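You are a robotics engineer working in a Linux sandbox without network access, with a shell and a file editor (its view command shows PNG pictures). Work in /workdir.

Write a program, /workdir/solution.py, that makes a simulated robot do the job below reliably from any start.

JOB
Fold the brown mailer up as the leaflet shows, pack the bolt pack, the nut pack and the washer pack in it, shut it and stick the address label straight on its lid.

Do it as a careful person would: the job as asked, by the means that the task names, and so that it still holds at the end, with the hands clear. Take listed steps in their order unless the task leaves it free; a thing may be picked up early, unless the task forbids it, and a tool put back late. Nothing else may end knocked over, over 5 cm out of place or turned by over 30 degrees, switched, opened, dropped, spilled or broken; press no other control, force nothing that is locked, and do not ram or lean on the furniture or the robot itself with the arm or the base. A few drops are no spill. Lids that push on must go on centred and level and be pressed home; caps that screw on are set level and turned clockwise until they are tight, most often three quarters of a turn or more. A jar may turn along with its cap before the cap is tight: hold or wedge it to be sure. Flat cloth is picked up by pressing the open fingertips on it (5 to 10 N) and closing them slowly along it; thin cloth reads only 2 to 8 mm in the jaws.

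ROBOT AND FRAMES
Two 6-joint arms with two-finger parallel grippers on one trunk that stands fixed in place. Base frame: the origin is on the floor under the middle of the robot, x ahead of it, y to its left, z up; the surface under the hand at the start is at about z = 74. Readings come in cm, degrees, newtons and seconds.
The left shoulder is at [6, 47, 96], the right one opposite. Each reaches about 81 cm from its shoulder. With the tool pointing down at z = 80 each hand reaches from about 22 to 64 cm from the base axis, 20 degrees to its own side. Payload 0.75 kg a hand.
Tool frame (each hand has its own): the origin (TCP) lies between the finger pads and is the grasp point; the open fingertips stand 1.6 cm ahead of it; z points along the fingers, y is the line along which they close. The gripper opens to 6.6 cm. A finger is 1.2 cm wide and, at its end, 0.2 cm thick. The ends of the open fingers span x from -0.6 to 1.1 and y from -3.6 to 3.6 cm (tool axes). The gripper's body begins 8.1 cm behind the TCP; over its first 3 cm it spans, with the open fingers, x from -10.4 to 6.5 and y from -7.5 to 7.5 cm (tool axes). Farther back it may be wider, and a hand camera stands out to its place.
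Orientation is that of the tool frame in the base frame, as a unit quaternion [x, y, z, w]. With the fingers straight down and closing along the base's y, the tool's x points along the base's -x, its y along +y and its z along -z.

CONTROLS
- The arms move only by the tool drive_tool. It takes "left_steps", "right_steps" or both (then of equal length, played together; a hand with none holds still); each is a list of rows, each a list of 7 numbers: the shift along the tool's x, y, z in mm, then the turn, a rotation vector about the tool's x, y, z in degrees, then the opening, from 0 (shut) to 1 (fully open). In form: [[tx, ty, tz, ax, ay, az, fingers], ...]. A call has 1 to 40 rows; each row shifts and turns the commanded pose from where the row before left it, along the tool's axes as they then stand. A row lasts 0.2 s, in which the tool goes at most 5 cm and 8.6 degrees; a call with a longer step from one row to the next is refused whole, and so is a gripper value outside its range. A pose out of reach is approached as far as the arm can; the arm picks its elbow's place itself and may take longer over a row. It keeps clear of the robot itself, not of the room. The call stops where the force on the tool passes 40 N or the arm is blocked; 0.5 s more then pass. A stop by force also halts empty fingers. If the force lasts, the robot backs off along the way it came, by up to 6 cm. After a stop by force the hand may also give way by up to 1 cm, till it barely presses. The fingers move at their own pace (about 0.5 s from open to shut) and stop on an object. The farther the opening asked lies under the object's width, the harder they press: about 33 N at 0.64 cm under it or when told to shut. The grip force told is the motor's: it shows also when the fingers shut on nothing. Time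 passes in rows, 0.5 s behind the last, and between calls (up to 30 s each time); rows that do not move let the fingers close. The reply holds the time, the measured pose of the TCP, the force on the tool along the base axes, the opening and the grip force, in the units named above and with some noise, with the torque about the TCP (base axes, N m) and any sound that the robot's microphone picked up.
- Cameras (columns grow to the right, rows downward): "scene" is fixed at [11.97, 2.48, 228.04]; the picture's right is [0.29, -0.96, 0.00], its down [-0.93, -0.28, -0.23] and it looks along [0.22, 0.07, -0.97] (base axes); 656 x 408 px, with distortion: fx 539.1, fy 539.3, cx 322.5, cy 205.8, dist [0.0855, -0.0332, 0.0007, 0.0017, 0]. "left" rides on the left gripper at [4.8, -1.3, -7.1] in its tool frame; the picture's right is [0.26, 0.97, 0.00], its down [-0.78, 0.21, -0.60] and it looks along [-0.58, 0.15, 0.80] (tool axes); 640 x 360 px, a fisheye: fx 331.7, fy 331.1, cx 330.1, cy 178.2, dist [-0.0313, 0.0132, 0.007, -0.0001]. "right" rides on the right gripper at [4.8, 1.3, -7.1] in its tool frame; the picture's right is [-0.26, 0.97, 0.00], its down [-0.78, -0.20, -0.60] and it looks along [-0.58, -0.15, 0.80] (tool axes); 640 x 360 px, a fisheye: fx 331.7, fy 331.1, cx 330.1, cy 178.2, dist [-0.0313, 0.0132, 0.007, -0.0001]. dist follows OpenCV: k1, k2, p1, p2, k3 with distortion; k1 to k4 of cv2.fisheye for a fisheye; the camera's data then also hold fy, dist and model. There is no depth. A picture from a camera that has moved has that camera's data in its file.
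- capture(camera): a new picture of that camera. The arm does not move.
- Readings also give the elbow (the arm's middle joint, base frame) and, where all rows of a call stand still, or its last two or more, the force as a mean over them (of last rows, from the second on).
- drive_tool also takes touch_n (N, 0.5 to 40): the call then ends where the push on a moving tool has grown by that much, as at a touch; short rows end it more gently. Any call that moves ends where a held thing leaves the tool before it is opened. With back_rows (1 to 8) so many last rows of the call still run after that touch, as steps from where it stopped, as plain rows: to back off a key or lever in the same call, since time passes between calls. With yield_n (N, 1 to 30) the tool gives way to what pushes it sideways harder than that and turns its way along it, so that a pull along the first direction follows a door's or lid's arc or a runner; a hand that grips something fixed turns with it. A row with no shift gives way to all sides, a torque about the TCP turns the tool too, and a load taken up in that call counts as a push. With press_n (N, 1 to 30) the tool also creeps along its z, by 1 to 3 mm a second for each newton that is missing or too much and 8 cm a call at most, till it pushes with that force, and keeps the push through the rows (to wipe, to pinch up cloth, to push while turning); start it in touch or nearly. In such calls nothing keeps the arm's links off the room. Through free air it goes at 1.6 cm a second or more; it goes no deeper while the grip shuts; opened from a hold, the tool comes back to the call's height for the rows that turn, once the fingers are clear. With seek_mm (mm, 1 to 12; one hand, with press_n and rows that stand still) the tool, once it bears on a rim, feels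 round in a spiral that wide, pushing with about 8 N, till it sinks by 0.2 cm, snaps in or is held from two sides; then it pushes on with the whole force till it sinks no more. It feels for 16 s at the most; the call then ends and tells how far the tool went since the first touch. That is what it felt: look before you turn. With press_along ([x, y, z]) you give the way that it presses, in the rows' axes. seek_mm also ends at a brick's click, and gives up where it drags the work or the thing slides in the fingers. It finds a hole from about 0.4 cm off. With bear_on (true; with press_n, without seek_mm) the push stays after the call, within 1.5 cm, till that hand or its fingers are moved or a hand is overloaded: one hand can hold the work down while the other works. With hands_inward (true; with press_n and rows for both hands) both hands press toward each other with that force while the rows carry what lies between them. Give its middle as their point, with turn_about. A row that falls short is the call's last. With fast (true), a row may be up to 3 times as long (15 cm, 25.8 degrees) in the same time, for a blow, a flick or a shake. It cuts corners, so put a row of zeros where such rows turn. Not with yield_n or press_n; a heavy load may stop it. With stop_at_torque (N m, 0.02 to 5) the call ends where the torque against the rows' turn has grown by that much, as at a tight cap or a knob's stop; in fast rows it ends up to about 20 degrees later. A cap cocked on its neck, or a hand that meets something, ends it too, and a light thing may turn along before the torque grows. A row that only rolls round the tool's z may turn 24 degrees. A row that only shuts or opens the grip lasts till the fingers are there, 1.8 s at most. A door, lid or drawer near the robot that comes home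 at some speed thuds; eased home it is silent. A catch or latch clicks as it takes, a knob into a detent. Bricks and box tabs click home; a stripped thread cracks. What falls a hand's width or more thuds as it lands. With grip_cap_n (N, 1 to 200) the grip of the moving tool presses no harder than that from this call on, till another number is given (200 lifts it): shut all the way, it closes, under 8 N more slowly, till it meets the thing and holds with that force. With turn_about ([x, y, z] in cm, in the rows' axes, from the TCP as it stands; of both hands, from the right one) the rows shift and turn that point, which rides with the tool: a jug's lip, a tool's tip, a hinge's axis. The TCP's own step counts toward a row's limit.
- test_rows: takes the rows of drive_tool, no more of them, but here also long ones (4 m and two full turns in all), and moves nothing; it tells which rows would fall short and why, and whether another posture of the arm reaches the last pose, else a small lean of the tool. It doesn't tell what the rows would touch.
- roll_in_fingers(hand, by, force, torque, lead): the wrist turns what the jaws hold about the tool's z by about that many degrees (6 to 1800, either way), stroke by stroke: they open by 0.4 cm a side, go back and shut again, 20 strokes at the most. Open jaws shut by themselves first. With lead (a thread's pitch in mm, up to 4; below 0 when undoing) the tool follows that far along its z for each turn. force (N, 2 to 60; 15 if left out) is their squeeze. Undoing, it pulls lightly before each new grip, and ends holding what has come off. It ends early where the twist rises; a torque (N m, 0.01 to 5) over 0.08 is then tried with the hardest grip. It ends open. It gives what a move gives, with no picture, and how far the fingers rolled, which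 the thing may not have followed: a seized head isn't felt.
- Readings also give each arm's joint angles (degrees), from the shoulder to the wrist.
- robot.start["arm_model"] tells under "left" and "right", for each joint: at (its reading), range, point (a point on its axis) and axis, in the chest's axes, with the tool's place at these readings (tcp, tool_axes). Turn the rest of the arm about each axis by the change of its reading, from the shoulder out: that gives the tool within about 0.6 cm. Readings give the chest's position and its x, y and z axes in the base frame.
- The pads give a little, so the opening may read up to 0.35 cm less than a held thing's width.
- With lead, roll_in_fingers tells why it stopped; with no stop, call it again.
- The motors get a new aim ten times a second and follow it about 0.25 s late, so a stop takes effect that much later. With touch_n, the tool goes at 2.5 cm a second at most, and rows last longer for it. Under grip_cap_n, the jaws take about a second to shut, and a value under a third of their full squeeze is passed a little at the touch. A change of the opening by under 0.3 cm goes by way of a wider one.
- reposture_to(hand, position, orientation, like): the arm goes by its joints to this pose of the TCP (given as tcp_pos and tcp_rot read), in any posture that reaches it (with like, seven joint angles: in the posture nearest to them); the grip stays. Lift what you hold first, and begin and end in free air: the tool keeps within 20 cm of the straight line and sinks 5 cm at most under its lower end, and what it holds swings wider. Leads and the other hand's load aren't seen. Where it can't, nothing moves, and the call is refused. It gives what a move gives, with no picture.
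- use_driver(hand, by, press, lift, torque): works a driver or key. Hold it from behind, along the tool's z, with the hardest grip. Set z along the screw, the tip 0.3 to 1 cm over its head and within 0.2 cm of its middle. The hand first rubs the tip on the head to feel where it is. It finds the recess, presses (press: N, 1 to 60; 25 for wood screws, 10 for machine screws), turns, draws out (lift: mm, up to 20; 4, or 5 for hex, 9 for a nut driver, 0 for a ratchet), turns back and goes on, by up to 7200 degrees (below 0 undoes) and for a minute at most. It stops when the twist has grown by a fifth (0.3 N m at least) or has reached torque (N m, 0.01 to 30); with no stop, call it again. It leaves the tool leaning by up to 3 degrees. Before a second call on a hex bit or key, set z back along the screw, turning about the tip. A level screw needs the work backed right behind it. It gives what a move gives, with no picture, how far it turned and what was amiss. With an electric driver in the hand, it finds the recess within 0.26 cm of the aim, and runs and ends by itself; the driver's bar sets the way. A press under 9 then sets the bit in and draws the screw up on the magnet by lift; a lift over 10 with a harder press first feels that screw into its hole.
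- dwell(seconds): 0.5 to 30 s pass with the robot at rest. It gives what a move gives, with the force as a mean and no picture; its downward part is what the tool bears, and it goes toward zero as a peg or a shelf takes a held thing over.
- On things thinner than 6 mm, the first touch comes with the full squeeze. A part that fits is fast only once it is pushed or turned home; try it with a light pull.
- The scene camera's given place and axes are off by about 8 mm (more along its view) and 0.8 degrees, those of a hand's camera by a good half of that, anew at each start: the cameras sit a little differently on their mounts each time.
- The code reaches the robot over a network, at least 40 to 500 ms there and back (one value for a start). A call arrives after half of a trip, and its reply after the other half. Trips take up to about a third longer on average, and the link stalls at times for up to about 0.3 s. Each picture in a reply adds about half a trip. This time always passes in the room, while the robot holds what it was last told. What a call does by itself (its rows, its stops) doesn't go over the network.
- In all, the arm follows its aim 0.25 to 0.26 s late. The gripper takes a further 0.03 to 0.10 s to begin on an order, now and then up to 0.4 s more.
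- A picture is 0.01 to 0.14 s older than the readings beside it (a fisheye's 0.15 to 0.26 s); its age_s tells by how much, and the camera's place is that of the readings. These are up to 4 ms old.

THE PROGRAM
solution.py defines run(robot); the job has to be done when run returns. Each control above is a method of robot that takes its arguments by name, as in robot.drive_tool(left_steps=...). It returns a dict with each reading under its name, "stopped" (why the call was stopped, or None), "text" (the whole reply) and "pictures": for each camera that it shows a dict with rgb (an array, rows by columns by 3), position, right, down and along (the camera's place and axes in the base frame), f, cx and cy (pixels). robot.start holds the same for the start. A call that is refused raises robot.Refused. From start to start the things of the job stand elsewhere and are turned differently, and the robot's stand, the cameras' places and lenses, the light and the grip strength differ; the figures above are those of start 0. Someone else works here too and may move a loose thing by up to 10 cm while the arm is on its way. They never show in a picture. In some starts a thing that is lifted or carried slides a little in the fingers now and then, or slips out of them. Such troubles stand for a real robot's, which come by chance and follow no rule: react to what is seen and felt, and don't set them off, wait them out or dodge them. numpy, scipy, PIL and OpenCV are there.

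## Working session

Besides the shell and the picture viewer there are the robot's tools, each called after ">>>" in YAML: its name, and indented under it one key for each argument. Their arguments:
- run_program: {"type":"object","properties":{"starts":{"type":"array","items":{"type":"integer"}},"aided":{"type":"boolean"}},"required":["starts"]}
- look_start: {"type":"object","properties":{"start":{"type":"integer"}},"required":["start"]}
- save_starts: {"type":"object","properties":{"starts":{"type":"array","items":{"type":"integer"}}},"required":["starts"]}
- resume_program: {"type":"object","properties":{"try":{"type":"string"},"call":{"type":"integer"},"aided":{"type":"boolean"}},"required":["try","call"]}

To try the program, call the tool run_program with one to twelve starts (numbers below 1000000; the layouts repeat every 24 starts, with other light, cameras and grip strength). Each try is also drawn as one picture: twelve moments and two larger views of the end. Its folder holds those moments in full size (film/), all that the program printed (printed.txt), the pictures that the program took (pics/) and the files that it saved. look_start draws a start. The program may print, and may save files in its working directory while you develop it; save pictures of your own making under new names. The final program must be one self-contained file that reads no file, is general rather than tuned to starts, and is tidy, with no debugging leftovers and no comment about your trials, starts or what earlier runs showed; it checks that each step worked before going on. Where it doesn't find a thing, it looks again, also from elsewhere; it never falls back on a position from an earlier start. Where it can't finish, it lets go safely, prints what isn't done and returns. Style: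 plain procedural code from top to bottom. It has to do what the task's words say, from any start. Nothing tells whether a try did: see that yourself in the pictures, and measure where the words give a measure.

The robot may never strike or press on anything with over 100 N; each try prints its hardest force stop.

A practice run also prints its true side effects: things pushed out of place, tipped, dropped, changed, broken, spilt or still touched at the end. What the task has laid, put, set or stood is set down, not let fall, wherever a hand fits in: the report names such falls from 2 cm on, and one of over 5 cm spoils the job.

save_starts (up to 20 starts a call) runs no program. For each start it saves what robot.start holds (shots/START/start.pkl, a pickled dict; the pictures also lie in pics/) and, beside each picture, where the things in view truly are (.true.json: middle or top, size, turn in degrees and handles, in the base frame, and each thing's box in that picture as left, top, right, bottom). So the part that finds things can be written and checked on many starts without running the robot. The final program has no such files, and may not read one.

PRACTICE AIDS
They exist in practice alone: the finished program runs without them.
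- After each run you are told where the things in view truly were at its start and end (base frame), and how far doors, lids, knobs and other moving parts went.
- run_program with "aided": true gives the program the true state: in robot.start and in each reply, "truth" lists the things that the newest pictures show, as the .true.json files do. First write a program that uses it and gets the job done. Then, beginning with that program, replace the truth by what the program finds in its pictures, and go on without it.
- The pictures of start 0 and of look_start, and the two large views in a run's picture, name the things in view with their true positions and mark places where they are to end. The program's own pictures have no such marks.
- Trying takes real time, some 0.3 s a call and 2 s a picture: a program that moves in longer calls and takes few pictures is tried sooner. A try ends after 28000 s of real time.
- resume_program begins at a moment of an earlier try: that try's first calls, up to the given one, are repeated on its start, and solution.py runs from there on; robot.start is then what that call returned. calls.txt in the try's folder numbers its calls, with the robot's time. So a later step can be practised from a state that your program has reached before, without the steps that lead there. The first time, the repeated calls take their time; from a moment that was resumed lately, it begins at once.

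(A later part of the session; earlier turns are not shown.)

```bash
cd /workdir && cat src/60_fold.py src/65_packs.py
```

```text
# ---------------------------------------------------------------- folding the tray

SET_TIME = 4.0                  # a crease must be held this long to take its set


def here(hand, gap=None, push=NO_PUSH):
    return *chain(hand, arms[hand]['aim'])[2:], gap, push


def let_go(hand, by=8.0):
    """Take the load off the fingertips and draw them back."""
    move(hand, [raised(here(hand), 0.5), backed(raised(here(hand), 0.5), by)], 10)


def across_wall(hand, plane, slope):
    """Tool axes for jaws astride a plane through the X axis, `plane` degrees up from the front. Within that plane
    the fingers rise by `slope` toward the hand's own side."""
    return spin((90 - plane) * EX) @ pointing(hand, 0, slope, 180)


def shifted(pose, by, turn=NO_PUSH, about=NO_PUSH):
    """The pose turned about a point and shifted, all in the mailer's frame."""
    axes, origin = mailer_pose()
    turn, about = spin(axes @ turn), origin + axes @ about
    return about + turn @ (pose[0] - about) + axes @ by, turn @ pose[1], *pose[2:]


def pinch_front_up(hand, lean):
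    """With one fingertip on the floor and the other on the front wall's edge, lever the wall off the table."""
    s = SIGN[hand]
    reach = 0.65 + 5 * cosd(world['angles']['front']) + 0.15 * sind(world['angles']['front'])

    def pose(lean, z, gap, span, force=0.0):
        return at(across_wall(hand, 90 + lean, slope), np.array([0.72, -s * span / 2, TIP]), (4.5 * s, -4.5, z), gap, -force * EZ)

    wide = reach + 0.55
    for slope in (72, 68, 64, 60, 56):
        if fit_postures(hand, [pose(lean + 3, CARD, wide, FULL_GAP)]):
            break
    line_up(hand, [pose(-3, 6, wide, wide), pose(-3, CARD, wide, wide), pose(lean, CARD, wide, wide)])
    move(hand, [pose(-3, 1.1, wide, wide)], 6)
    settle(hand)
    move(hand, [pose(-3, 0.25, wide, wide, 15)], 2)
    move(hand, [pose(-3, 0.25, reach - 0.9, reach - 0.2, 15)], 2.5, grip_cap_n=11)
    span = finger_gap(hand)
    note('closed', hand)
    move(hand, [pose(angle, 0.25, span - 1.0, span, 14) for angle in np.linspace(-3, lean, 4)[1:]] + [pose(lean, 0.25, span - 1.0, span, 13)] * 15, 12, 41)
    note('pinched', hand)
    opening = [pose(lean, 0.3, gap, gap + 0.2, 3) for gap in np.linspace(finger_gap(hand), 6.2, 4)]
    move(hand, [pose(lean, 0.3, span - 1.0, finger_gap(hand), 5)] * 2 + opening + [pose(lean, 1.2, 6.4, 6.4), pose(lean, 7, 6.4, 6.4)], 8, 15,
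         grip_cap_n=200)
    expect(front=min(world['angles']['front'] + 14, 30))


GRIPS = {'front': ('front', 42, 2.5, 2.6), 'high': ('front', 42, 3.6, 3.3), 'back': ('back', 35, 6.5, 2.6)}


def choose_grip(hand, grip):
    """Note which wall the hand is to hold, the fingers' slope, their X and their distance from the crease."""
    wall, slope, X, up = GRIPS[grip]
    arms[hand].update(grip=grip, wall=wall, slope=slope, X=X * SIGN[hand], up=up, held=None)


def wall_grip(hand, angle, gap=0.0, force=0.0, place=None):
    """The pose in which a hand holds its wall at this angle."""
    arm = arms[hand]
    front = arm['wall'] == 'front'
    where = on_panel(arm['wall'], (arm['X'], (5.15 + arm['up']) * (-1 if front else 1), CARD / 2), **{arm['wall']: angle})
    R = across_wall(hand, angle if front else 180 - angle, arm['slope'])
    return at(R, fingertip(), where, gap, -force * EZ, arm['held'] if place is None else place)


def holds(hand):
    return arms[hand]['held'] is not None and 0.08 < finger_gap(hand) < 0.7


def check_hold(hand):
    if not holds(hand):
        raise Setback('the %s hand has no hold on the %s wall' % (hand, arms[hand]['wall']))


def turn_wall(hand, angle, force=6.0):
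    """Turn the gripped wall about its crease."""
    first = world['angles'][arms[hand]['wall']]
    move(hand, [wall_grip(hand, a, force=force) for a in np.linspace(first, angle, 2 + int(abs(angle - first) / 10))], 8)
    check_hold(hand)
    world['angles'][arms[hand]['wall']] = angle


def seat_wall(hand):
    """Stand the gripped wall up and press its crease on the table, which tells how far from it the fingers truly are."""
    turn_wall(hand, 85)
    note('seat', hand)
    arms[hand]['up'] += np.clip(lag(hand)[2], -0.5, 2.0)


def overfold(hand):
    """Turn the gripped wall well past upright and let the crease take its set."""
    turn_wall(hand, 132)
    wait(SET_TIME)
    note('set', hand)
    turn_wall(hand, 82)


def grip_low_front(hand):
    """Get the jaws astride the front wall, which has hardly left the table, and shut them."""
    choose_grip(hand, 'front')
    arm, first = arms[hand], world['angles']['front']
    plane = max(52, first)
    depth = min(5 - arm['up'], (5 * sind(first) - 0.65) / sind(plane))
    arm['up'] = 5 - depth

    def astride(angle, gap, clear):
        R, edge = across_wall(hand, plane, arm['slope']), on_panel('front', (arm['X'], -10.15, 0), front=angle)
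        return at(R, fingertip(SIGN[hand] * gap / 2), edge + depth * np.array([0, cosd(plane), -sind(plane)]) - clear * EY, gap)

    touching = 0.3 + depth * np.tan(np.radians(plane - first))
    before = astride(first, touching + 2.6, 1.3)
    closing = [astride(first, touching + 2.6 * k, 0.2 + 1.1 * k) for k in np.linspace(1, 0, 7)]
    closing += [astride(first + k * (plane - first), (1 - k) * touching, 0.0) for k in np.linspace(0, 1, 6)[1:]]
    line_up(hand, [raised(backed(before, 4), 4), before] + [wall_grip(hand, angle) for angle in np.linspace(plane, 132, 8)])
    move(hand, [backed(before, 2)], 8)
    settle(hand)
    move(hand, closing + closing[-1:] * 3, 4)
    note('gripped', hand)
    arm['held'] = world['place']
    check_hold(hand)
    expect(front=plane)


def hold(hand, grip):
    """Have this hand, and not the other, hold a standing wall upright."""
    if not (holds(hand) and arms[hand]['grip'] == grip):
        let_wall_go(hand)
        choose_grip(hand, grip)
        if holds(OTHER[hand]) and arms[OTHER[hand]]['wall'] == arms[hand]['wall']:
            let_wall_go(OTHER[hand])
        astride = wall_grip(hand, world['angles'][arms[hand]['wall']], 3.5)
        line_up(hand, [raised(backed(astride, 5), 3), astride])
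        move(hand, [raised(backed(astride, 2.5), 1.5), astride], 7)
        settle(hand, 0.2)
        move(hand, [here(hand, 0.0)] * 3)
        arms[hand]['held'] = world['place']
        turn_wall(hand, 89, 12)
        note('holding', hand)
    let_wall_go(OTHER[hand])


def let_wall_go(hand, by=9.0):
    if arms[hand]['held'] is not None:
        arms[hand]['held'] = None
        clear = backed(here(hand, 2.5), by)
        move(hand, [here(hand, 2.5)] * 3 + [clear, raised(clear, 2)], 9)


def level_mailer(hand):
    """Slacken the grip for a moment, so that the mailer lies flat on the table again."""
    move(hand, [wall_grip(hand, 90, 1.2)] * 5 + [wall_grip(hand, 90)] * 4 + [wall_grip(hand, 90, force=10)])
    check_hold(hand)


def carry(hand, place):
    """Slide the mailer by the gripped wall to this place."""
    places = arms[hand]['held'] + np.outer(np.linspace(0, 1, 6), wrap(place - world['place']))
    move(hand, [wall_grip(hand, world['angles'][arms[hand]['wall']], place=stop) for stop in places], 6, 20)
    world['place'], arms[hand]['held'] = place, places[-1]
    check_hold(hand)


def grip_back_wall(hand):
    """The other hand tips the blank up by its front wall, so that this one can get astride the back wall."""
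    holder, lift = OTHER[hand], 4.0 * EZ + 0.2 * EY + 2.0 * SIGN[hand] * EX
    carry(holder, first_place())
    choose_grip(hand, 'back')
    middle = on_panel('back', (0, 5.15 + arms[hand]['up'], CARD / 2), back=0)
    grip = shifted(wall_grip(hand, 0, FULL_GAP), NO_PUSH, 28 * EX, middle)
    grip = shifted(grip, lift, 12 * EX, -5.15 * EY)
    later = [wall_grip(hand, 60), wall_grip(hand, 85)] + [wall_grip(hand, angle, place=tray_place('right')) for angle in (85, 110, 132)]
    approach(hand, [shifted(grip, 9 * SIGN[hand] * EX), grip] + later)
    move(holder, [shifted(wall_grip(holder, 35), lift)], 6)
    note('tipped', holder)
    check_hold(holder)
    move(hand, [grip], 7)
    move(hand, [here(hand, 0.0)] * 4)
    note('astride', hand, holder)
    arms[hand]['held'] = world['place']
    if not holds(hand):
        arms[hand]['held'] = None
        move(hand, [grip] * 3 + [shifted(grip, 9 * SIGN[hand] * EX)], 7)
        turn_wall(holder, 85)
        mark_leaflet((world['leaflet'][0] - 0.8 * EX, world['leaflet'][1]))
        raise Setback('the fingers missed the back wall')
    let_wall_go(holder, 4.5)
    move(hand, [raised(wall_grip(hand, 50), 2), wall_grip(hand, 60)], 6)
    expect(back=60, front=70)
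    go_home(holder)


def flatten_front(hand, most=160):
    """Press the front wall nearly flat on the floor, so that it springs back no farther than upright."""
    R, first = pointing(hand, 55, 60, 180), world['angles']['front']

    def pose(angle, clear=0.0, force=0.0):
        return at(R, fingertip(), on_panel('front', (SIGN[hand] * 2.0, -9.2, -0.4 - clear), front=angle), 0.0,
                  force * np.array([0, sind(angle), cosd(angle)]))

    start = shifted(pose(first), -2.2 * EY)
    arc = [pose(angle, force=np.interp(angle, [120, 150], [3, 12])) for angle in np.r_[first:most:15, most]]
    approach(hand, [raised(start, 5), start] + arc)
    move(hand, [start], 8)
    settle(hand, 0.2)
    move(hand, arc, 5)
    wait(SET_TIME)
    note('flat', hand, OTHER[hand])
    move(hand, [pose(angle) for angle in np.arange(most, 79, -16)] + [pose(80, 0.6), raised(pose(80, 1.0), 5)], 7)
    expect(front=88)


def fold_ear(hand, wall, most):
    """Push one ear round, past square, with the shut fingers."""
    name, s, toward = '%s %s ear' % (hand, wall), SIGN[hand], -1 if wall == 'front' else 1

    def pose(angle, clear=0.0, force=0.0):
        share = np.clip(angle / 145, 0, 1)
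        R = pointing(hand, 5 - 12 * share, 56, -60) if wall == 'front' else pointing(hand, 10, 47, -100)
        where = on_panel(name, (s * 12.0, toward * 6.5, -0.35 - clear), **{name: angle})
        normal = folded({**world['angles'], name: angle})[name][0][:, 2]
        return at(R, fingertip(), where, 0.0, force * normal)

    first = world['angles'][name]
    poses = [raised(shifted(pose(first, 1.2), (s * EX + toward * EY) * 2), 4), pose(first, 1.2)] + [pose(angle, force=2) for angle in np.r_[first:most:15, most]]
    approach(hand, poses)
    move(hand, poses[1:2], 8)
    settle(hand, 0.2)
    move(hand, poses[2:], 5)
    wait(SET_TIME)
    note(name, hand)
    move(hand, [pose(angle) for angle in np.arange(most, 69, -15)] + [pose(70, 0.5), backed(pose(70, 0.5), 4), raised(backed(pose(70, 0.5), 7), 3)], 9)
    expect(**{name: 86})


def raise_side(hand):
    """The other hand tilts the mailer by the wall that it holds; this one reaches under a side and pushes it upright."""
    holder, s, name = OTHER[hand], SIGN[hand], hand + ' outer'
    R = pointing(hand, 45, 34, 180)

    def pose(angle, clear=0.0, force=0.0):
        return at(R, fingertip(), on_panel(name, (s * 13.0, -2.8, -0.4 - clear), **{name: angle}), 0.0,
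                  force * np.array([-s * sind(angle), 0, cosd(angle)]))

    under = at(R, fingertip(), (s * 14.0, -3.6, 1.2), 0.0)
    outside = shifted(under, -3.9 * EY)
    arc = [pose(angle, force=2) for angle in (35, 50, 65, 80, 94)]
    approach(hand, [raised(outside, 5), outside, under] + arc)
    move(hand, [outside], 8)
    move(holder, [shifted(wall_grip(holder, 90), NO_PUSH, -9 * s * EY, -8.58 * s * EX)], 6, 10)
    note('lifted', holder)
    move(hand, [under], 6)
    play({hand: plan(hand, arc[:1], 3), holder: plan(holder, [wall_grip(holder, 90, force=12)], 5, 10)})
    note('lowered', holder, hand)
    move(hand, arc[1:], 5)
    wait(SET_TIME)
    note('raised', hand)
    move(hand, [pose(70), pose(50), pose(45, 0.5), backed(pose(45, 0.5), 8)], 8)
    level_mailer(holder)
    expect(**{name: 50})


def roll_side(hand):
    """Roll a side's inner half over the ears, pinch the two halves together and press the tab into its slot."""
    s, holder = SIGN[hand], OTHER[hand]

    def pose(X, z, elevation, gap, force=0.0):
        """The outer fingertip is at X and z, or as far out from there as the wall's top keeps a finger that leans in."""
        R = spin(np.interp(elevation, [30, 80], [0, 33]) * EX) @ pointing(hand, 0, elevation, -90)
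        return at(R, fingertip(-s * gap / 2), (s * (X + (5.2 - z) * max(0.0, -cosd(elevation))), -0.5, z), gap, -force * EZ)

    def rolled(top, inner, force):
        spot = on_panel(hand + ' inner', (s * 16.9, 0, 0), **{hand + ' outer': 90, hand + ' top': top, hand + ' inner': inner})
        across, up = 8.73 - s * spot[0], spot[2] - 2.8
        return pose(8.73, 2.8, np.degrees(np.arctan2(across, up * 1.1)), np.hypot(across, up), force)

    first = pose(14.4, 2.6, 29, 0.0)
    over = [pose(13.0, 3.6, 31, 0.0), pose(11.8, 4.4, 32, 1.5), pose(12.3, 3.5, 31, 6.0), pose(10.6, 3.1, 31, 6.0), pose(9.2, 2.9, 33, 5.5), rolled(60, 10, 2),
            rolled(88, 10, 3), rolled(97, 25, 3), rolled(97, 42, 2)]
    low = [pose(8.85, 2.3, 92, 3.1), pose(8.85, 1.3, 90, 3.3)]
    closing = [pose(8.73, 1.3, 90 - 2 * (2.8 - gap), gap) for gap in np.arange(2.8, 0.5, -0.3)]
    beside = shifted(first, -8.5 * EY + 0.5 * EZ)
    approach(hand, [raised(beside, 4), beside, first] + over + low)
    move(hand, [beside, first], 7)
    move(hand, over, 4, 20)
    note('rolled', hand)
    move(hand, low, 3, 20)
    note('low', hand)
    move(hand, closing + [(*closing[-1][:2], 0.0, NO_PUSH)] * 2, 3)
    note('pinched', hand, holder)
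    move(hand, [(*pose(8.73, 1.0, 90, 1.0)[:2], 0.0, -10 * EZ)] * 3, 3, grip_cap_n=6)
    note('pressed', hand, holder)
    move(hand, [pose(9.2, 1.5, 90, 2.2)] * 2 + [pose(9.3, 9, 90, 2.2)], 6, grip_cap_n=200)
    expect(**{hand + part: 90 for part in (' outer', ' top', ' inner', ' front ear', ' back ear')}, front=90)


# ---------------------------------------------------------------- the packs

PACKS = {'bolt pack': (7.6, 3.8, 2.0), 'nut pack': (4.8, 4.4, 1.8), 'washer pack': (5.8, 3.2, 1.8)}
BERTHS = {'bolt pack': (-2.9, 0.5, CARD), 'nut pack': (2.9, 0.5, CARD), 'washer pack': (-2.7, 0.5, CARD + 2.0)}
PARKING = [(46, 42), (56, 42), (37, 43), (51, 34.5), (41, 49.5), (52, 49.5)]
PACK_LEAN = 22


def pack_grip(name, place, lean, lift=0.0, gap=0.0):
    """The pose in which the jaws hold a pack across its width, leaning back from the way (x, y, yaw) that it points."""
    along = np.array([cosd(place[2]), sind(place[2]), 0])
    R = frame(sind(lean) * along - cosd(lean) * EZ, np.cross(along, EZ))
    return np.r_[place[:2], world['table'] + PACKS[name][2] - 1.05 + lift] - R @ fingertip(), R, gap, NO_PUSH


def pack_way(name, lean, stops, askew=0):
    """Poses that take a pack from where it lies through the stops (x, y, yaw, lift), or None if the arm cannot.

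    Jaws that come down askew turn the pack as they shut."""
    for turn in sorted((askew, askew + 180), key=lambda turn: abs(wrap(world['packs'][name][2] + turn - stops[0][2]))):
        place = world['packs'][name] + [0, 0, turn]
        grip = pack_grip(name, place, lean, 0, FULL_GAP)
        poses = [backed(grip, 5), grip, pack_grip(name, place, lean, 2.8)] + [pack_grip(name, stop, lean, stop[3]) for stop in stops]
        poses.append(backed(raised(poses[-1], 3, FULL_GAP - 1), 7))
        for q in fit_postures('left', poses):
            route = plan('left', poses[1:-3], 20, 60, start=(q, 1.0, NO_PUSH))
            if all(room('left', step, PACKS[name][1], False)[0] > 0.3 for step, _, _ in route):
                return poses
    return None


def move_pack(name, poses):
    hand, width = 'left', PACKS[name][1]
    approach(hand, poses)
    check_pack_place(name)
    move(hand, [raised(poses[1], 1.8)], 7)
    settle(hand, 0.25)
    move(hand, [poses[1]] + [(*poses[1][:2], 0.0, NO_PUSH)] * 4, 4)
    note('gripped', hand)
    for pose in poses[2:-2]:
        if finger_gap(hand) < 1.2:
            raise Setback('the %s is not in the fingers' % name)
        move(hand, [pose], 11)
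    settle(hand, 0.15)
    note('over', hand)
    move(hand, [poses[-2]], 3)
    note('down', hand)
    free = (*poses[-2][:2], width + 0.7, NO_PUSH)
    move(hand, [free] * 4 + [raised(free, 1.6), raised(free, 2.6, free[2] + 0.6), poses[-1]], 7)


def drag_pack(name):
    """Draw a pack that cannot be gripped where it lies toward the parking places: from behind if there is room, else by its top."""
    hand, (x, y, yaw) = 'left', world['packs'][name]
    middle = np.array([x, y, world['table']])
    out, way = unit((middle - arms[hand]['points'][0]) * [1, 1, 0]), unit([42 - x, 38 - y, 0])
    extent = np.abs(spin(-yaw * EZ) @ way) @ PACKS[name] / 2
    behind, top = (middle - (extent + 1.7) * way + 0.8 * EZ, NO_PUSH), (middle + (PACKS[name][2] - 0.2) * EZ, -11 * EZ)
    slants = [-EZ, -0.3 * way - EZ, -0.55 * way - EZ, 0.55 * out - EZ, 0.8 * out - EZ, 1.1 * out - EZ, -0.3 * EX - EZ, -0.6 * EX - EZ]
    for (spot, push), z, side in product((behind, top), slants, (1, -1)):
        R = frame(z, side * np.cross(EZ, z - 0.01 * way))
        on = (spot - R @ lowest_tip(R, 1.5), R, 1.5, push)
        off = (on[0] + 11 * way, *on[1:])
        poses = [raised(on, 6), raised(on, 2.4 if spot is behind[0] else 1.0), on, off, raised(off, 2.4), raised(off, 6)]
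        if fit_postures(hand, poses):
            break
    approach(hand, poses)
    check_pack_place(name)
    move(hand, poses[1:2], 8)
    settle(hand, 0.2)
    move(hand, poses[2:4], 4)
    note('dragged', hand)
    move(hand, poses[4:], 6)


def park_pack(name):
    """Lay a pack aside, pointing ahead."""
    others = [place[:2] for other, place in world['packs'].items() if other != name]
    spots = [spot for spot in PARKING if all(np.any(np.abs(place - spot) > [8.0, 6.5]) for place in others)]
    for askew, spot, lean, heading in product((0, -18, 18), spots[:2], (0, 22, -22, 40, -40), (25, 205)):
        poses = pack_way(name, lean, [(*spot, heading, 2.8), (*spot, heading, 0)], askew)
        if poses:
            return move_pack(name, poses)
    return drag_pack(name)


def put_in_mailer(name):
    """Carry a pack over the wall and set it down on the mailer's floor."""
    axes, origin = mailer_pose()
    berth, beside = (np.r_[(origin + axes @ spot)[:2], world['place'][2] + 90] for spot in (BERTHS[name], (-17, -0.5, 0)))
    poses = pack_way(name, PACK_LEAN, [(*beside, 2.8), (*beside, 6.8), (*berth, 6.8), (*berth, BERTHS[name][2] + 2.3), (*berth, BERTHS[name][2])])
    if poses:
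        move_pack(name, poses)
    else:
        park_pack(name)
```

```bash
cd /workdir && cat src/70_lid.py src/75_label.py src/90_job.py
```

```text
# ---------------------------------------------------------------- shutting the lid

def lid_point(X, forward, up):
    """A point given from the lid's crease: toward the inside and along the lid."""
    return on_panel('lid', (X, 10.15 + up, CARD / 2 + forward))


def lid_axes(angle):
    return spin((angle + world['angles']['lid'] + world['angles']['back'] - 90) * EX)


def roll_flap(hand):
    """Take the flap from the side and turn it about its crease."""
    def pose(angle, gap=0.0, force=0.0):
        where = lid_point(4.8 * SIGN[hand], 3.05 * sind(angle), 10 + 3.05 * cosd(angle))
        return at(lid_axes(angle) @ pointing(hand, 0, 0, 0), fingertip(), where, gap, force * unit((lid_point(0, 0, 0) - where) * [0, 1, 1]))

    first = world['angles']['flap']
    arc = [pose(angle, force=np.interp(angle, [0, 20], [0, 4])) for angle in np.r_[first:112:15, 112]]
    approach(hand, [backed(pose(first, 5.0), 7), pose(first, 5.0)] + arc)
    move(hand, [pose(first, 5.0)], 8)
    settle(hand, 0.2)
    move(hand, [pose(first)] * 4 + arc, 5)
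    note('flap', hand, OTHER[hand])
    wait(SET_TIME)
    move(hand, [pose(angle) for angle in np.r_[112:60:-13, 60]] + [pose(60, 1.5)] * 3 + [backed(pose(60, 1.5), 6)], 9)
    expect(flap=64)


def turn_wing(hand):
    """Take a wing from the side and turn it past square."""
    name = hand + ' wing'

    def pose(angle, gap=0.0):
        where = lid_point(SIGN[hand] * (7.47 + 2.3 * cosd(angle)), 2.3 * sind(angle), 5.4)
        return at(lid_axes(0) @ pointing(hand, angle, 20, 180), fingertip(), where, gap)

    first = world['angles'][name]
    world['angles']['back'] = 86
    arc = [pose(angle) for angle in np.r_[first:110:12, 110]]
    approach(hand, [raised(backed(pose(first, 4.5), 1), 7), pose(first, 4.5)] + arc)
    move(hand, [pose(first, 4.5)], 8)
    settle(hand, 0.2)
    move(hand, arc[:1] * 4 + arc, 5, 25)
    note('turned', hand, OTHER[hand])
    wait(SET_TIME)
    move(hand, [pose(angle) for angle in np.arange(110, 60, -12)] + [pose(62, 1.6)] * 3 + [backed(pose(62, 1.6), 6)], 8)
    expect(**{name: 63})


def pinch_wing(hand):
    """The front finger pushes the wing on round; the rear one backs the lid."""
    R = lid_axes(0) @ pointing(hand, 0, 26, 180)

    def pose(angle, clear=0.0):
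        X = 7.47 + 2.9 * cosd(angle) + (0.4 + clear) * sind(angle)
        forward = 2.9 * sind(angle) - (0.3 + clear) * cosd(angle)
        gap = forward + np.interp(angle, [118, 135], [1.5, 0.2])
        return at(R, fingertip(-gap / 2 * np.sign(R[1, 1])), lid_point(X * SIGN[hand], forward, 5.2), gap, (-SIGN[hand] * 1.5 * (angle > 80), 0, 0))

    start = shifted(pose(70), 2.5 * SIGN[hand] * EX)
    arc = [pose(angle) for angle in (70, 85, 100, 115, 128, 140, 152, 163, 172)]
    approach(hand, [raised(backed(start, 3), 2), start] + arc)
    move(hand, [start], 8)
    settle(hand, 0.2)
    move(hand, arc, 4)
    wait(SET_TIME)
    note('wing', hand)
    clear = shifted((*arc[-3][:2], FULL_GAP, NO_PUSH), -1.3 * EY)
    move(hand, [clear, clear, backed(clear, 9)], 8)
    expect(**{hand + ' wing': 98})


def on_lid(hand, lid, lean, gap, force=0.0):
    """The pose in which the rear fingertip lies on the lid when that is at this angle."""
    R = spin(lean * EX) @ pointing(hand, 0, 45, 180)
    where = on_panel('lid', (0.5 * SIGN[hand], 17.85, -0.15), lid=lid, back=92)
    return at(R, fingertip(gap / 2 * np.sign(R[1, 1])), where, gap, -force * EZ)


def press_home(hand, poses):
    move(hand, poses, 3)
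    note('home', hand)
    wait(SET_TIME)
    let_go(hand)
    expect(lid=92, flap=88, back=89, front=86)


def lead_lid_down(hand):
    """With one fingertip on the flap and the other behind the lid, squeeze the flap in and lead the lid down; then press it home."""
    holder, lid = OTHER[hand], world['angles']['lid']

    def pose(lid, flap, gap=2.4, force=0.0):
        """The front fingertip is on the flap."""
        R = spin(max(-3, lid - 32) * EX) @ pointing(hand, 0, 45, 180)
        where = on_panel('flap', (0.5 * SIGN[hand], 22.45, -0.05), lid=lid, flap=flap, back=np.interp(lid, [0, 15], [86, 92]))
        return at(R, fingertip(-gap / 2 * np.sign(R[1, 1])), where, gap, -force * EZ)

    first = raised(pose(lid, world['angles']['flap'], 3.8), 1.0)
    held = [pose(max(angle, lid + 2), flap, gap, 1) for angle, flap, gap in ((12, 72, 3.8), (21, 86, 3.8), (25, 100, 3.3), (27, 111, 2.85), (29, 120, 2.4))]
    free = [pose(angle, 120, force=2) for angle in (42, 52, 59, 64, 69) if angle > lid + 4]
    home = [on_lid(hand, *step) for step in ((72, 14, 3.8, 3), (76, 8, 5.8, 4), (84, 7, 5.8, 6), (90, 7, 5.8, 9), (91, 7, 5.8, 11))]
    line_up(hand, [backed(first, 6), first] + held + free + home)
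    move(hand, [first], 8)
    settle(hand, 0.2)
    move(hand, held, 4)
    note('lid', hand, holder)
    if holds(holder):
        turn_wall(holder, 85, 3)
        let_wall_go(holder)
    move(hand, free, 4)
    note('entered', hand)
    press_home(hand, home)


def shut_lid(hand):
    """Shut the lid; if its flap is in the tray already, it only needs pressing."""
    lid = world['angles']['lid']
    if lid < 20:
        hold(OTHER[hand], 'high')
    if lid < 58:
        return lead_lid_down(hand)
    poses = [on_lid(hand, angle, 7, 5.8, np.interp(angle, [70, 91], [2, 12])) for angle in np.linspace(min(lid, 88), 91, 5)]
    line_up(hand, [raised(poses[0], 5)] + poses)
    move(hand, [raised(poses[0], 1.2)], 6)
    settle(hand, 0.2)
    press_home(hand, poses)


# ---------------------------------------------------------------- the label

LABEL = (5.6, 7.6)
LABEL_GRIP = 0.9                # how far from its edge the fingertips hold the label
LID_TOP = 5.35
LID_MIDDLE = 0.15


def label_axes(pitch):
    """Tool axes for jaws that hold the label's near end, the upper finger on its print, in the frame of the label or the mailer."""
    return spin(-pitch * EX) @ frame(EY, -EZ)


def take_label():
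    """Pinch the end of the label that overhangs the feeder and peel the label off."""
    hand, (x, y, yaw, z) = 'right', world['label']
    axes = spin(yaw * EZ)

    def pose(pitch, ahead, up, gap):
        R = axes @ label_axes(pitch)
        return np.array([x, y, z]) + axes @ [0, LABEL_GRIP - LABEL[1] / 2 + ahead, up] - R @ fingertip(), R, gap, NO_PUSH

    for pitch in (25, 30, 35, 42, 50, 60, 66):
        poses = [pose(pitch, -2.0, 1.5, 2.6), pose(pitch, -1.6, 0.1, 2.6), pose(pitch, 0, 0.1, 2.6), pose(pitch, 0, 0.3, 0.0), pose(pitch, 0.7, 3.0, 0.0),
                 pose(pitch, 0.7, 10, 0.0)]
        if fit_postures(hand, poses):
            break
    say('pitch', pitch)
    approach(hand, poses)
    check_label_place()
    move(hand, poses[1:2], 5)
    settle(hand, 0.1)
    move(hand, poses[2:3], 3)
    settle(hand, 0.1)
    move(hand, poses[3:4] * 5 + poses[4:5], 3)
    move(hand, poses[5:], 7)
    note('label up', hand)


def label_over_lid(height, lift=0.0, gap=0.0):
    """The pose in which the label's far edge is at its place on the lid and the fingertips are this high above the lid."""
    free = LABEL[1] - LABEL_GRIP
    Y = LID_MIDDLE + LABEL[1] / 2 - np.sqrt(free ** 2 - height ** 2)
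    return at(label_axes(30), fingertip(), (0, Y, LID_TOP + height + lift), gap)


def lay_label():
    """Set the label's far edge on the lid and lay the rest down after it."""
    hand, top = 'right', (LABEL[1] - LABEL_GRIP) * sind(30)
    down = [label_over_lid(height) for height in np.linspace(top, 0.4, 7)]
    approach(hand, [label_over_lid(top, 5), *down])
    move(hand, [label_over_lid(top, 1.5)], 5)
    settle(hand, 0.08)
    check_label_in_hand()
    move(hand, down, 2.5)
    note('laid', hand)


def smooth_label():
    """Press the label's far part on, draw the other hand's finger out from under its near end and press that on too."""
    hand, holder = 'left', 'right'
    R = pointing(hand, -10, 55, 180)

    def dab(X, Y):
        above, on = (at(R, lowest_tip(R, 0.0), (X, Y, LID_TOP + height), 0.0, -force * EZ) for height, force in ((0.7, 0), (-0.2, 5)))
        return [above, on, on, on, above]

    approach(hand, [raised(dab(0, 3.2)[0], 4), *dab(0, 3.2), *dab(0, 0)])
    move(hand, dab(0, 3.2)[:1], 6)
    settle(hand, 0.2)
    move(hand, dab(0, 3.2) + dab(0, 1.7) + dab(0, 0.2)[:-1], 4)
    free = label_over_lid(0.9, 0, 1.2)
    move(holder, [free] * 3 + [shifted(free, -3 * EY), shifted(free, -3 * EY + 6 * EZ)], 3.5)
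    note('out', hand, holder)
    go_home(holder)
    spots = [(0, -1.5), (0, -3.0), (-2, -3.0), (-2, 0), (-2, 3.2), (2, 3.2), (2, 0), (2, -3.0)]
    move(hand, dab(0, 0.2)[-1:] + [pose for spot in spots for pose in dab(*spot)], 5)
    let_go(hand)


# ---------------------------------------------------------------- the job, step by step

def withdraw():
    """After a setback: a hand that holds no wall opens a little and draws back."""
    for hand in HANDS:
        if holds(hand):
            continue
        arms[hand]['held'] = None
        gap = min(FULL_GAP, finger_gap(hand) + 1.2)
        if room(hand, joints(hand), gap)[0] < 3:
            for away in (raised(backed(here(hand, gap), 4), 3), raised(here(hand, gap), 5), backed(here(hand, gap), 4)):
                try:
                    move(hand, [here(hand, gap), here(hand, gap), away], 6, grip_cap_n=200)
                    break
                except Setback:
                    pass


def repeat(what, step, check, tries=3):
    """Do a step until the check, which looks at the outcome, finds it done."""
    spare = 4
    while tries:
        try:
            step()
        except Moved:
            if spare:
                spare -= 1
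                continue
        except Setback as setback:
            print('%s: %s' % (what, setback))
            say('SETBACK', what, setback)
            withdraw()
        tries -= 1
        try:
            if check():
                note('DONE ' + what)
                mark(what)
                return
            say('NOT DONE', what)
        except Setback as setback:
            say('SETBACK in check', what, setback)
            withdraw()
    raise GiveUp(what)


def fold(what, hand, grip, steps, goals, tries=3):
    """Have the other hand hold the mailer by this grip, if one is named, and do the steps till the creases are within their goals."""
    def step():
        if grip:
            hold(OTHER[hand], grip)
        for action, *details in steps:
            action(hand, *details)

    def check():
        inspect(OTHER[hand] if holds(hand) else hand, goals)
        return all(low <= world['angles'][name] <= high for name, (low, high) in goals.items())

    repeat(what, step, check, tries)


def survey():
    """Find the blank, calibrate the arms and their cameras on it, and find the other things."""
    for hand in HANDS:
        go_home(hand)
    scene = look('scene')
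    world['place'] = find_blank(scene)
    foot = leaflet_foot([scene])
    if foot:
        mark_leaflet(foot)
    pictures = []
    for hand in HANDS:
        pictures += [look(hand) for q in calibration_views(hand, in_base((0, 4, 0))) if swing_to(hand, q, FULL_GAP)]
        go_home(hand)
    world['place'], shares = calibrate(pictures, world['place'])
    say('shares', shares, [picture['camera'][0] for picture in pictures], [arms[hand]['offsets'] for hand in HANDS])
    world['calibrated'] = all(sum(share > 0.75 for share, picture in zip(shares, pictures) if picture['camera'] == hand) >= 3 for hand in HANDS)
    world['table edge'] = min(29.0, outline_at(world['place'])[:, 0].min())
    calibrated()
    foot = leaflet_foot(pictures, foot) or foot
    say('leaflet', foot)
    if foot is None:
        raise Setback('the leaflet was not found')
    mark_leaflet(foot)
    find_label()
    go_home('right')
    find_packs()


def clear_table():
    """Lay the packs aside and slide the blank to its place."""
    def parked(name):
        find_pack(name)
        return world['packs'][name][1] > 34

    for name in sorted(PACKS, key=lambda name: -world['packs'][name][1]):
        if world['packs'][name][1] < 39:
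            repeat('lay the %s aside' % name, lambda: park_pack(name), lambda: parked(name), 4)

    def in_place():
        miss = world['place'] - first_place()
        return np.hypot(*miss[:2]) < 1.0 and abs(wrap(miss[2])) < 3.5

    say('first place', first_place())
    if not in_place():
        repeat('slide the blank to its place', lambda: slide_blank(first_place()), in_place, 7)
    go_home('left')


def raise_front(hand):
    if world['angles']['front'] < 55:
        grip_low_front(hand)
    else:
        hold(hand, 'front')
    seat_wall(hand)
    overfold(hand)


def raise_back(hand):
    if world['angles']['back'] < 35:
        if not holds(OTHER[hand]):
            hold(OTHER[hand], 'front')
        grip_back_wall(hand)
    else:
        hold(hand, 'back')
    seat_wall(hand)
    carry(hand, tray_place('right'))
    overfold(hand)
    turn_wall(hand, 89, 10)


def bring(hand, grip, place):
    """Slide the mailer to a place by one of its standing walls."""
    def step():
        hold(hand, grip)
        turn_wall(hand, 89)
        carry(hand, place)
        turn_wall(hand, 89, 10)

    def check():
        inspect(OTHER[hand], loose=not holds(hand))
        return np.hypot(*(world['place'] - place)[:2]) < 2.5 and abs(wrap(world['place'][2] - place[2])) < 8

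    repeat('move the mailer', step, check)


def fold_tray():
    fold('lift the front wall', 'right', None, [(pinch_front_up, 42)], {'front': (22, 180)}, 4)
    fold('raise the front wall', 'right', None, [(raise_front,)], {'front': (62, 110)})
    fold('raise the back wall', 'left', None, [(raise_back,)], {'back': (62, 110)})
    fold('square the front wall', 'right', 'back', [(flatten_front,)], {'front': (80, 105)})
    for hand, grip in (('right', 'back'), ('left', 'front')):
        if hand == 'left':
            bring('right', grip, tray_place(hand))
        for wall in ('back', 'front'):
            ear = '%s %s ear' % (hand, wall)
            fold('turn the %s in' % ear, hand, grip, [(fold_ear, wall, 145 if wall == 'back' else 142)], {ear: (72, 115)})
        square = [(flatten_front, 93)] if grip == 'back' else []
        fold('raise the %s wall' % hand, hand, grip, square + [(raise_side,)], {hand + ' outer': (38, 95)})
        fold('roll the %s wall in' % hand, hand, grip, [(roll_side,)], {hand + ' outer': (82, 98), hand + ' top': (70, 110), hand + ' inner': (70, 110)})


def pack_mailer():
    bring('right', 'front', lid_place())
    let_wall_go('right')
    go_home('right')
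    for name in PACKS:
        repeat('pack the ' + name, lambda: (find_pack(name), put_in_mailer(name)), lambda: is_packed(name), 5)
    go_home('left')


def shut_mailer():
    fold('bend the flap', 'left', 'high', [(roll_flap,)], {'flap': (52, 100)})
    for hand in HANDS:
        fold('bend the %s wing' % hand, hand, 'high', [(turn_wing,)], {hand + ' wing': (50, 120)})
        fold('turn the %s wing in' % hand, hand, 'high', [(pinch_wing,)], {hand + ' wing': (90, 120)})
    fold('shut the lid', 'right', None, [(shut_lid,)], {'lid': (87, 100)}, 4)


def label_mailer():
    repeat('take the label', lambda: (find_label(), take_label()), label_taken)
    repeat('lay the label on the lid', lambda: (watch_lid(), lay_label(), smooth_label()), label_is_on, 1)


def job(robot):
    set_up_arms(robot)
    world.update(angles=dict.fromkeys(CREASES, 0.0), calibrated=False)
    repeat('find the things', survey, lambda: world['calibrated'])
    clear_table()
    fold_tray()
    pack_mailer()
    shut_mailer()
    label_mailer()
    for hand in HANDS:
        go_home(hand)
```

```bash
cd /workdir && cat dev/aided.py dev/devlib.py dev/common.py dev/off.py dev/t3.py dev/mkdata.py mk.sh; ls data runs | tr '\n' ' '
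```

```text
# ---- truth in place of vision
def mark(what): check(what.replace(' ', '_'))
def find_blank(scene):
    place, area = search_blank(scene, np.arange(0, 360, 6.)); say('blank', place, area, true_place()); return place
def calibrated(): world['frame'] = world['place'] - true_place(); world['frame'][2] = wrap(world['frame'][2]); say('frame', world['frame'])
def shot(cam, tag):
    p = look(cam); world['robot'].log[-1]['tag'] = tag; return p
def inspect(hand, goals=(), loose=False):
    s = SIGN[hand]
    flat = world['angles']['back'] < 20
    look_from(hand, in_base((s * 10, -1, 31) if flat else (s * 16, -8, 25)), in_base((0, 3, 0) if flat else (s * 3, 1, 3)))
    world['robot'].log[-1]['tag'] = 'inspect'; world['robot'].log[-1]['goals'] = list(goals); prior = dict(world['angles']); A = true_angles()
    for cam in (OTHER[hand], 'scene'):
        shot(cam, 'beside'); A.update(true_angles())
    sync(); world['angles'].update(A); world['place'][2] = wrap(world['place'][2] + 90) - 90
    say('   seen', world['place'], {k: (round(A[k]) if k in A else '?') for k in goals})
def line_up(hand, poses):
    approach(hand, poses)
    if not any(map(holds, HANDS)):
        old = world['place']; shot(hand, 'line'); sync()
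        if np.hypot(*(world['place'] - old)[:2]) > 0.35: say('MOVED', old, world['place']); raise Moved()
        world['place'] = old
def expect(**k): world['angles'].update(k)
def watch_lid():
    look_from('left',in_base((-21,3,25)),in_base((0,0,5))); world['robot'].log[-1]['tag'] = 'inspect'; sync()
def find_label():
    L = world.get('label', np.array([44., -37, -90, 81.5]))
    look_from('right', np.array([L[0] - 6, L[1], 106.]), L[[0, 1, 3]]); world['robot'].log[-1]['tag'] = 'label'
    if not thing('address label'): look('scene')
    l = thing('address label'); mark_label(np.r_[seen_place(l), l['centre'][2] + world['table'] - 74])
def check_label_place(): shot('right', 'label close')
def label_taken():
    shot('right', 'label held'); say(thing('address label')); return True
def check_label_in_hand(): shot('left', 'label over'); shot('right', 'label over'); label_on_lid()
def label_is_on(): inspect('left'); label_on_lid(); return True
def find_packs():
    look_from('left', np.array([42, 24, 112.]), np.array([46, 24, 74.])); world['robot'].log[-1]['tag'] = 'packs'; true_packs(); look('scene'); true_packs()
def find_pack(name):
    shot('left', 'pack'); true_packs()
    if not thing(name): look('scene'); true_packs()
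def check_pack_place(name):
    old = world['packs'][name]; shot('left', 'pack close'); true_packs()
    if np.hypot(*(world['packs'][name] - old)[:2]) > 0.35: say('MOVED', name, old, world['packs'][name]); raise Moved()
def is_packed(name):
    look_from('left', in_base((-6, -6, 24)), in_base((0, 0, 2))); world['robot'].log[-1]['tag'] = 'packed'; sync(); true_packs(); packs_in_box()
    return np.all(np.abs((np.r_[world['packs'][name][:2], 0] - in_base((0, 0, 0))) @ mailer_pose()[0])[:2] < [7, 5])
def main(robot): job(robot)
# ================================================================ development only
import pickle, sys, time, os, traceback
np.set_printoptions(precision=2, suppress=True, linewidth=200)
OUT = open('out.txt', 'w', buffering=1) if 'runs' in os.getcwd() else sys.stdout
def say(*a): print(*a, file=OUT)
class Proxy:
    def __init__(s, robot, n=0):
        s.robot = robot; s.start = robot.start; s.Refused = robot.Refused; s.n = n
        s.log = [dict(name='start', k={}, r=robot.start, n=n)]; s.truth = robot.start.get('truth')
    def __getattr__(s, name):
        def f(**k):
            r = getattr(s.robot, name)(**k); s.n += 1
            s.log.append(dict(name=name, k=k, r=r, n=s.n, aim={h: arms[h].get('aim') for h in arms}, cal={h: (arms[h]['offsets'], arms[h]['mount']) for h in arms},
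                              world={a: b for a, b in world.items() if a not in ('robot', 'reply')}))
            if r.get('truth'): s.truth = r['truth']
            extra = [l for l in r['text'].split('\n') if 'out of reach' in l or not l.startswith(('clock', 'left', 'right', 'chest', 'taken', 'stops so far'))]
            if extra: say('   >>', s.n, extra)
            if r.get('stopped') and 'left the tool' not in r['text'] and not world.get('tolerate'): world['reply'] = r; note('STOP', *HANDS)
            return r
        return f
def check(name):
    pickle.dump((world['robot'].n, arms, {k: v for k, v in world.items() if k != 'robot'}), open(name + '.ck', 'wb'))
    say('CHECK', name, 'call', world['robot'].n, 't', world['reply']['clock'])
def thing(n):
    for t in world['robot'].truth or []:
        if t['name'] == n: return t
LONG = {'front': 'front wall', 'back': 'back wall', 'lid': 'lid', 'flap': 'tuck flap'}
for _s in HANDS: LONG.update({_s + ' ' + a: _s + ' ' + b for a, b in (('front ear', 'front ear'), ('back ear', 'back ear'), ('wing', 'lid wing'), ('outer', 'outer wall'), ('top', 'wall top'), ('inner', 'inner wall'))})
def true_angles(truth=None):
    T = {t['name']: t for t in truth or world['robot'].truth or []}
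    return {k: T['brown mailer ' + v]['now'] for k, v in LONG.items() if 'now' in T.get('brown mailer ' + v, {})}
def angles():
    A = true_angles()
    return ' '.join(''.join(w[0] for w in LONG[k].split()) + '=%.0f' % A[k] for k in LONG if k in A)
def true_place(truth=None):
    T = {t['name']: t for t in truth or world['robot'].truth or []}
    t = T['brown mailer']; x = np.array([t['centre'][0], t['centre'][1], t['yaw']], float)
    if t['tilt'] > 1: return x
    rows = [(np.array(T[n]['pivot'][:2]), np.array(v)) for n, v in (('brown mailer front wall', (0, -5.15)), ('brown mailer back wall', (0, 5.15)),
            ('brown mailer left outer wall', (-8.58, 0)), ('brown mailer right outer wall', (8.58, 0))) if n in T and 'pivot' in T[n]]
    return robust_fit(lambda y: np.concatenate([spin(y[2] * EZ)[:2, :2] @ v + y[:2] - p for p, v in rows] + [(y - x) * [1, 1, .1]]), x, [1, 1, 1], [.2, .2])
def near(h):
    if world.get('place') is None: return ''
    c, r = arm_balls(h, joints(h), finger_gap(h)); n = 2 * len(FINGER_BALLS)
    d = min((float((v - r)[n:].min()), k) for k, v in panel_distances(c, {**world['angles'], **true_angles()}).items())
    return ' BODY %s %.1f' % d[::-1] if d[0] < 0.6 else ''
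def note(tag, *hands):
    t = thing('brown mailer')
    s = ' '.join('%s lag%s F%s g%.2f%s' % (h[0], lag(h).round(1), np.round(world['reply'][h + '_ft_force']).astype(int), finger_gap(h), near(h)) for h in hands)
    say(world['robot'].n, 't%.0f' % world['reply']['clock'], tag, s, '|', (t['centre'], t['yaw'], t['tilt']) if t else '', angles())
def run(robot):
    if RESUME:
        n, a, w = pickle.load(open('/workdir/runs/' + RESUME + '.ck', 'rb'))
        px = Proxy(robot, n); arms.update(a); world.update(w); world['robot'] = px
    else:
        px = Proxy(robot)
    try: main(px)
    except Exception as e: say('FAILED', repr(e), traceback.format_exc() if not isinstance(e, GiveUp) else '')
    finally: pickle.dump(px.log, open('log.pkl', 'wb')); say('END cpu %.0f' % time.process_time())
RESUME = None
DOWN = frame(-EZ, EY)
def mp(x, y, z):
    R, p = mailer_pose(); return R @ np.array([x, y, z], float) + p
def camto(h, eye, target, up):
    s = 1 if h == 'right' else -1
    Rc = Rotation.from_matrix(np.column_stack([[-.26*s,.97,0],[-.78,-.2*s,-.6],[-.58,-.15*s,.8]])).as_matrix()
    R = frame(np.array(target, float) - eye, np.array(up, float)) @ Rc.T
    return (np.array(eye) - R @ [4.8, 1.3 * s, -7.1], R, None, np.zeros(3))
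def sync():
    if not thing('brown mailer'): return
    """shift the calibrated place by how far the truth moved; take the true angles"""
    t = true_place()
    world['place'] = t + world['frame']
    world['angles'].update(true_angles())
def report(h, poses, tag='', angles=None):
    """least room of the body along the poses"""
    qs = fit_postures(h, poses)
    if not qs: say(tag, h, 'UNREACHABLE'); return
    route = plan(h, poses[1:], start=(qs[0], poses[0][2] / FULL_GAP, NO_PUSH))
    r = min((*room(h, q, o * FULL_GAP, False, angles), k) for k, (q, o, _) in enumerate(route))
    Q = np.array([q for q, _, _ in route])
    say(tag, h, 'room %.1f %s at %d/%d' % (*r, len(route)), Q.min(0).round(), Q.max(0).round())
DRY = False
_approach = approach
def approach(hand, poses):
    try: _approach(hand, poses)
    except Setback:
        for k, p in enumerate(poses):
            say('  pose', k, [(q.round().astype(int), room(hand, q, p[2] or 0)) for q in postures(hand, *p[:2])])
            if k > 3: break
        say('  fit', fit_postures(hand, poses)); raise
def watch(hand, eye, tgt):
    for up in ((0, 0, -1), (1, 0, 0), (-1, 0, 0), (0, 1, 0), (0, -1, 0)):
        try:
            _approach(hand, [camto(hand, mp(*eye), mp(*tgt), mailer_pose()[0] @ np.array(up, float))[:2] + (FULL_GAP, NO_PUSH)]); return look(hand)
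        except Setback: pass
    say('no view')
def seen_place(t):
    """a true place in the calibrated frame"""
    c = t.get('centre'); return np.array([c[0], c[1], t['yaw']]) + world['frame']
def true_packs():
    world.setdefault('packs', {}).update({n: seen_place(thing(n)) for n in PACKS if thing(n)})
def packs_in_box():
    if not thing('brown mailer'): return
    t = true_place()
    say('   packs', [(n[0], (spin(-t[2] * EZ) @ (np.array(thing(n)['centre']) - [t[0], t[1], 74])).round(1), wrap(thing(n)['yaw'] - t[2] - 90, 180), thing(n)['tilt']) for n in PACKS if thing(n)])
def watch_base(hand, eye, tgt):
    for up in ((0, 0, -1), (1, 0, 0), (-1, 0, 0), (0, 1, 0), (0, -1, 0), (0, 0, 1)):
        try:
            _approach(hand, [camto(hand, np.array(eye, float), np.array(tgt, float), np.array(up, float))[:2] + (FULL_GAP, NO_PUSH)]); return look(hand)
        except (GiveUp, FloatingPointError): pass
    say('no view')
def label_on_lid():
    if not thing('brown mailer'): return
    t, l = true_place(), thing('address label')
    if l: say('   label', (spin(-t[2] * EZ) @ (np.array(l['centre']) - [t[0], t[1], 74])).round(1), {k: v for k, v in l.items() if k not in ('name', 'centre', 'box')})
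# offline: load the library with a saved start
import pickle, glob, sys, numpy as np
src=''.join(open(f).read() for f in sorted(glob.glob('/workdir/src/[0-9]*.py')))+open('/workdir/dev/devlib.py').read()
exec(compile(src,'lib','exec'),globals())
class Fake:
    def __init__(s,start): s.start=start; s.Refused=Exception
    def reposture_to(s,**k): return dict(s.start,stopped=None,text='')
def load_start(n): set_up_arms(Fake(pickle.load(open(f'/workdir/shots/{n}/start.pkl','rb'))))
def load_ck(name):
    n,a,w=pickle.load(open('/workdir/runs/'+name+'.ck','rb')); arms.update(a); world.update(w)
def show(im,name='m'): cv2.imwrite(f'/workdir/v/{name}.png',np.ascontiguousarray(im[:,:,::-1]))
def load_log(run): return pickle.load(open(f'/workdir/runs/{run}/log.pkl','rb'))
def pics_of(log,cal=False):
    out=[]; last=log[0]['r']
    for l in log:
        if l['name']=='capture':
            c=l['k']['camera']; p=dict(l['r']['pictures'][c],camera=c,n=l['n'],truth=l['r'].get('truth'),cal=l['cal'],world=l['world'],reply=last)
            if c in HANDS:
                world['reply']=last; p['q']=read_joints(c)
            out.append(p)
        elif l['name']!='test_rows': last=l['r']
    return out
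def cases(run,tags):
    A0,D=pickle.load(open('/workdir/data/%s.pkl'%run,'rb')); arms.update(A0); prev=None
    for d in D:
        if d['tag'] in tags:
            world.clear(); world.update(d['world']); world['reply']=d['reply']; world['angles']=dict(world['angles'])
            for h in HANDS: arms[h].update(offsets=d['cal'][h][0],mount=d['cal'][h][1],aim=d['aim'][h])
            yield d
RUNS=sorted(f.split('/')[-1][:-4] for f in glob.glob('/workdir/data/*.pkl'))
def grid(ims,cols,scale=1.0):
    ims=[cv2.resize(i,(int(640*scale),int(360*scale)),interpolation=cv2.INTER_AREA) for i in ims]
    while len(ims)%cols: ims.append(ims[0]*0)
    show(np.vstack([np.hstack(ims[i:i+cols]) for i in range(0,len(ims),cols)]))
def tagged(im,t): im=np.ascontiguousarray(im).copy(); cv2.putText(im,t,(4,24),0,0.8,(255,255,0),2); return im
def overlay(p,state):
    v=as_view(p); im=np.ascontiguousarray(p['rgb']).copy(); rim=contour(v,panel_poses(state)); o,s,h=edges_near(v,rim,2)
    for px,oc,st,hh in zip(rim['pixels'],rim['on_card'],s,h): cv2.circle(im,tuple(np.round(px*8).astype(int)),12,(120,120,120) if hh else ((0,255,255) if oc else (0,255,0)) if st>.4 else (255,0,255) if oc else (255,0,0),-1,cv2.LINE_AA,3)
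    return im
EXPECT=dict(front=88,back=89,lid=92,flap=64)
exec(open('/workdir/dev/off.py').read())
rows=[]; bad=[]
for run in (sys.argv[1:] or RUNS):
    for d in cases(run,['inspect']):
        names=[t['name'] for t in d['truth']]
        if 'brown mailer' not in names or 'frame' not in world: continue
        tp=true_place(d['truth'])+world['frame']; A=true_angles(d['truth']); prior=dict(world['angles']); t=time.time()
        st,q=track([d['pic']],d['goals']); E=dict(zip(CREASES,st[6:])); e=st[:3]-tp; e[2]=wrap(e[2])
        g={k:(round(prior[k]),round(E[k]),round(A[k]) if k in A else '?') for k in d['goals']}
        w=max(A,key=lambda k:abs(A[k]-E[k])) if A else None
        rows.append((run,d['n'],d['goals'][:1],e,q,g,(w,round(E[w]),round(A[w])) if w else None,time.time()-t))
pickle.dump(rows,open('/tmp/rows%s.pkl'%len(sys.argv),'wb'))
if len(sys.argv)==2:
    for r in rows: print(r[1],r[3].round(1),'%.2f'%r[4],r[5],r[6],'%.1fs'%r[7])
# mkdata.py run...  -> data/<run>.pkl : tagged pictures with the state before, and the truth
exec(open('/workdir/dev/off.py').read())
import os
for d in sys.argv[1:]:
    run=os.path.basename(d.rstrip('/')); n=int(run.split('start')[1]); log=load_log(run); set_up_arms(Fake(log[0]['r'])); A0={h:dict(arms[h]) for h in HANDS}
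    out=[]; last=log[0]['r']
    for i,l in enumerate(log):
        if l['name']=='capture':
            c=l['k']['camera']; p=dict(l['r']['pictures'][c],camera=c)
            if c in HANDS: world['reply']=last; p['q']=read_joints(c)
            T={t['name']:t for t in l['r'].get('truth') or []}
            for m in log[i+1:i+6]:
                if m['name'] not in('capture','dwell'): break
                for t in m['r'].get('truth') or []: T.setdefault(t['name'],t)
            for m in log[i-1:max(0,i-6):-1]:
                for t in m['r'].get('truth') or []: T.setdefault(t['name'],t)
                if m['name'] not in('capture','dwell'): break
            out.append(dict(run=run,n=l['n'],tag=l.get('tag',''),goals=l.get('goals',[]),pic=p,world=l['world'],cal=l['cal'],aim=l['aim'],truth=list(T.values()),reply={k:v for k,v in last.items() if k not in('pictures','truth')}))
        else: last=l['r']
    pickle.dump((A0,[o for o in out if o['tag']!='beside' or o['pic']['camera']=='scene']),open('/workdir/data/%s.pkl'%run,'wb'))
#!/bin/bash
# mk.sh experiment.py [try/checkpoint]
cd /workdir; cat src/[0-9]*.py dev/devlib.py dev/common.py dev/$1 > solution.py
[ -n "$2" ] && echo "RESUME='$2'" >> solution.py
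python3 -c "import ast;ast.parse(open('solution.py').read())"; date
data: 068_start3.pkl 069_start0.pkl 069_start1.pkl 069_start11.pkl 069_start13.pkl 069_start16.pkl 069_start17.pkl 069_start2.pkl 069_start4.pkl 069_start5.pkl 069_start6.pkl 069_start8.pkl 069_start9.pkl  runs: 003_start9 004_start33 004_start9 005_start9 006_start13 006_start20 006_start44 007_start20 008_start20 009_start20 010_start20 011_start20 012_start20 013_start20 014_start20 015_start20 016_start20 017_start20 018_start20 019_start20 020_start20 021_start20 022_start20 023_start20 024_start20 025_start20 026_start20 027_start20 028_start20 029_start20 030_start20 031_start20 032_start20 033_start20 034_start20 035_start20 036_start20 037_start20 038_start20 039_start20 040_start20 041_start20 042_start20 043_start20 044_start20 045_start20 046_start20 047_start20 048_start20 049_start20 050_start20 051_start20 052_start20 053_start20 054_start20 055_start20 056_start20 057_start20 058_start20 059_start20 060_start20 061_start20 062_start20 063_start20 064_start20 065_start0 065_start16 065_start3 065_start5 065_start6 065_start9 066_start5 067_start5 068_start0 068_start3 068_start5 068_start9 069_start0 069_start1 069_start11 069_start13 069_start16 069_start17 069_start2 069_start4 069_start5 069_start6 069_start8 069_start9 
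```

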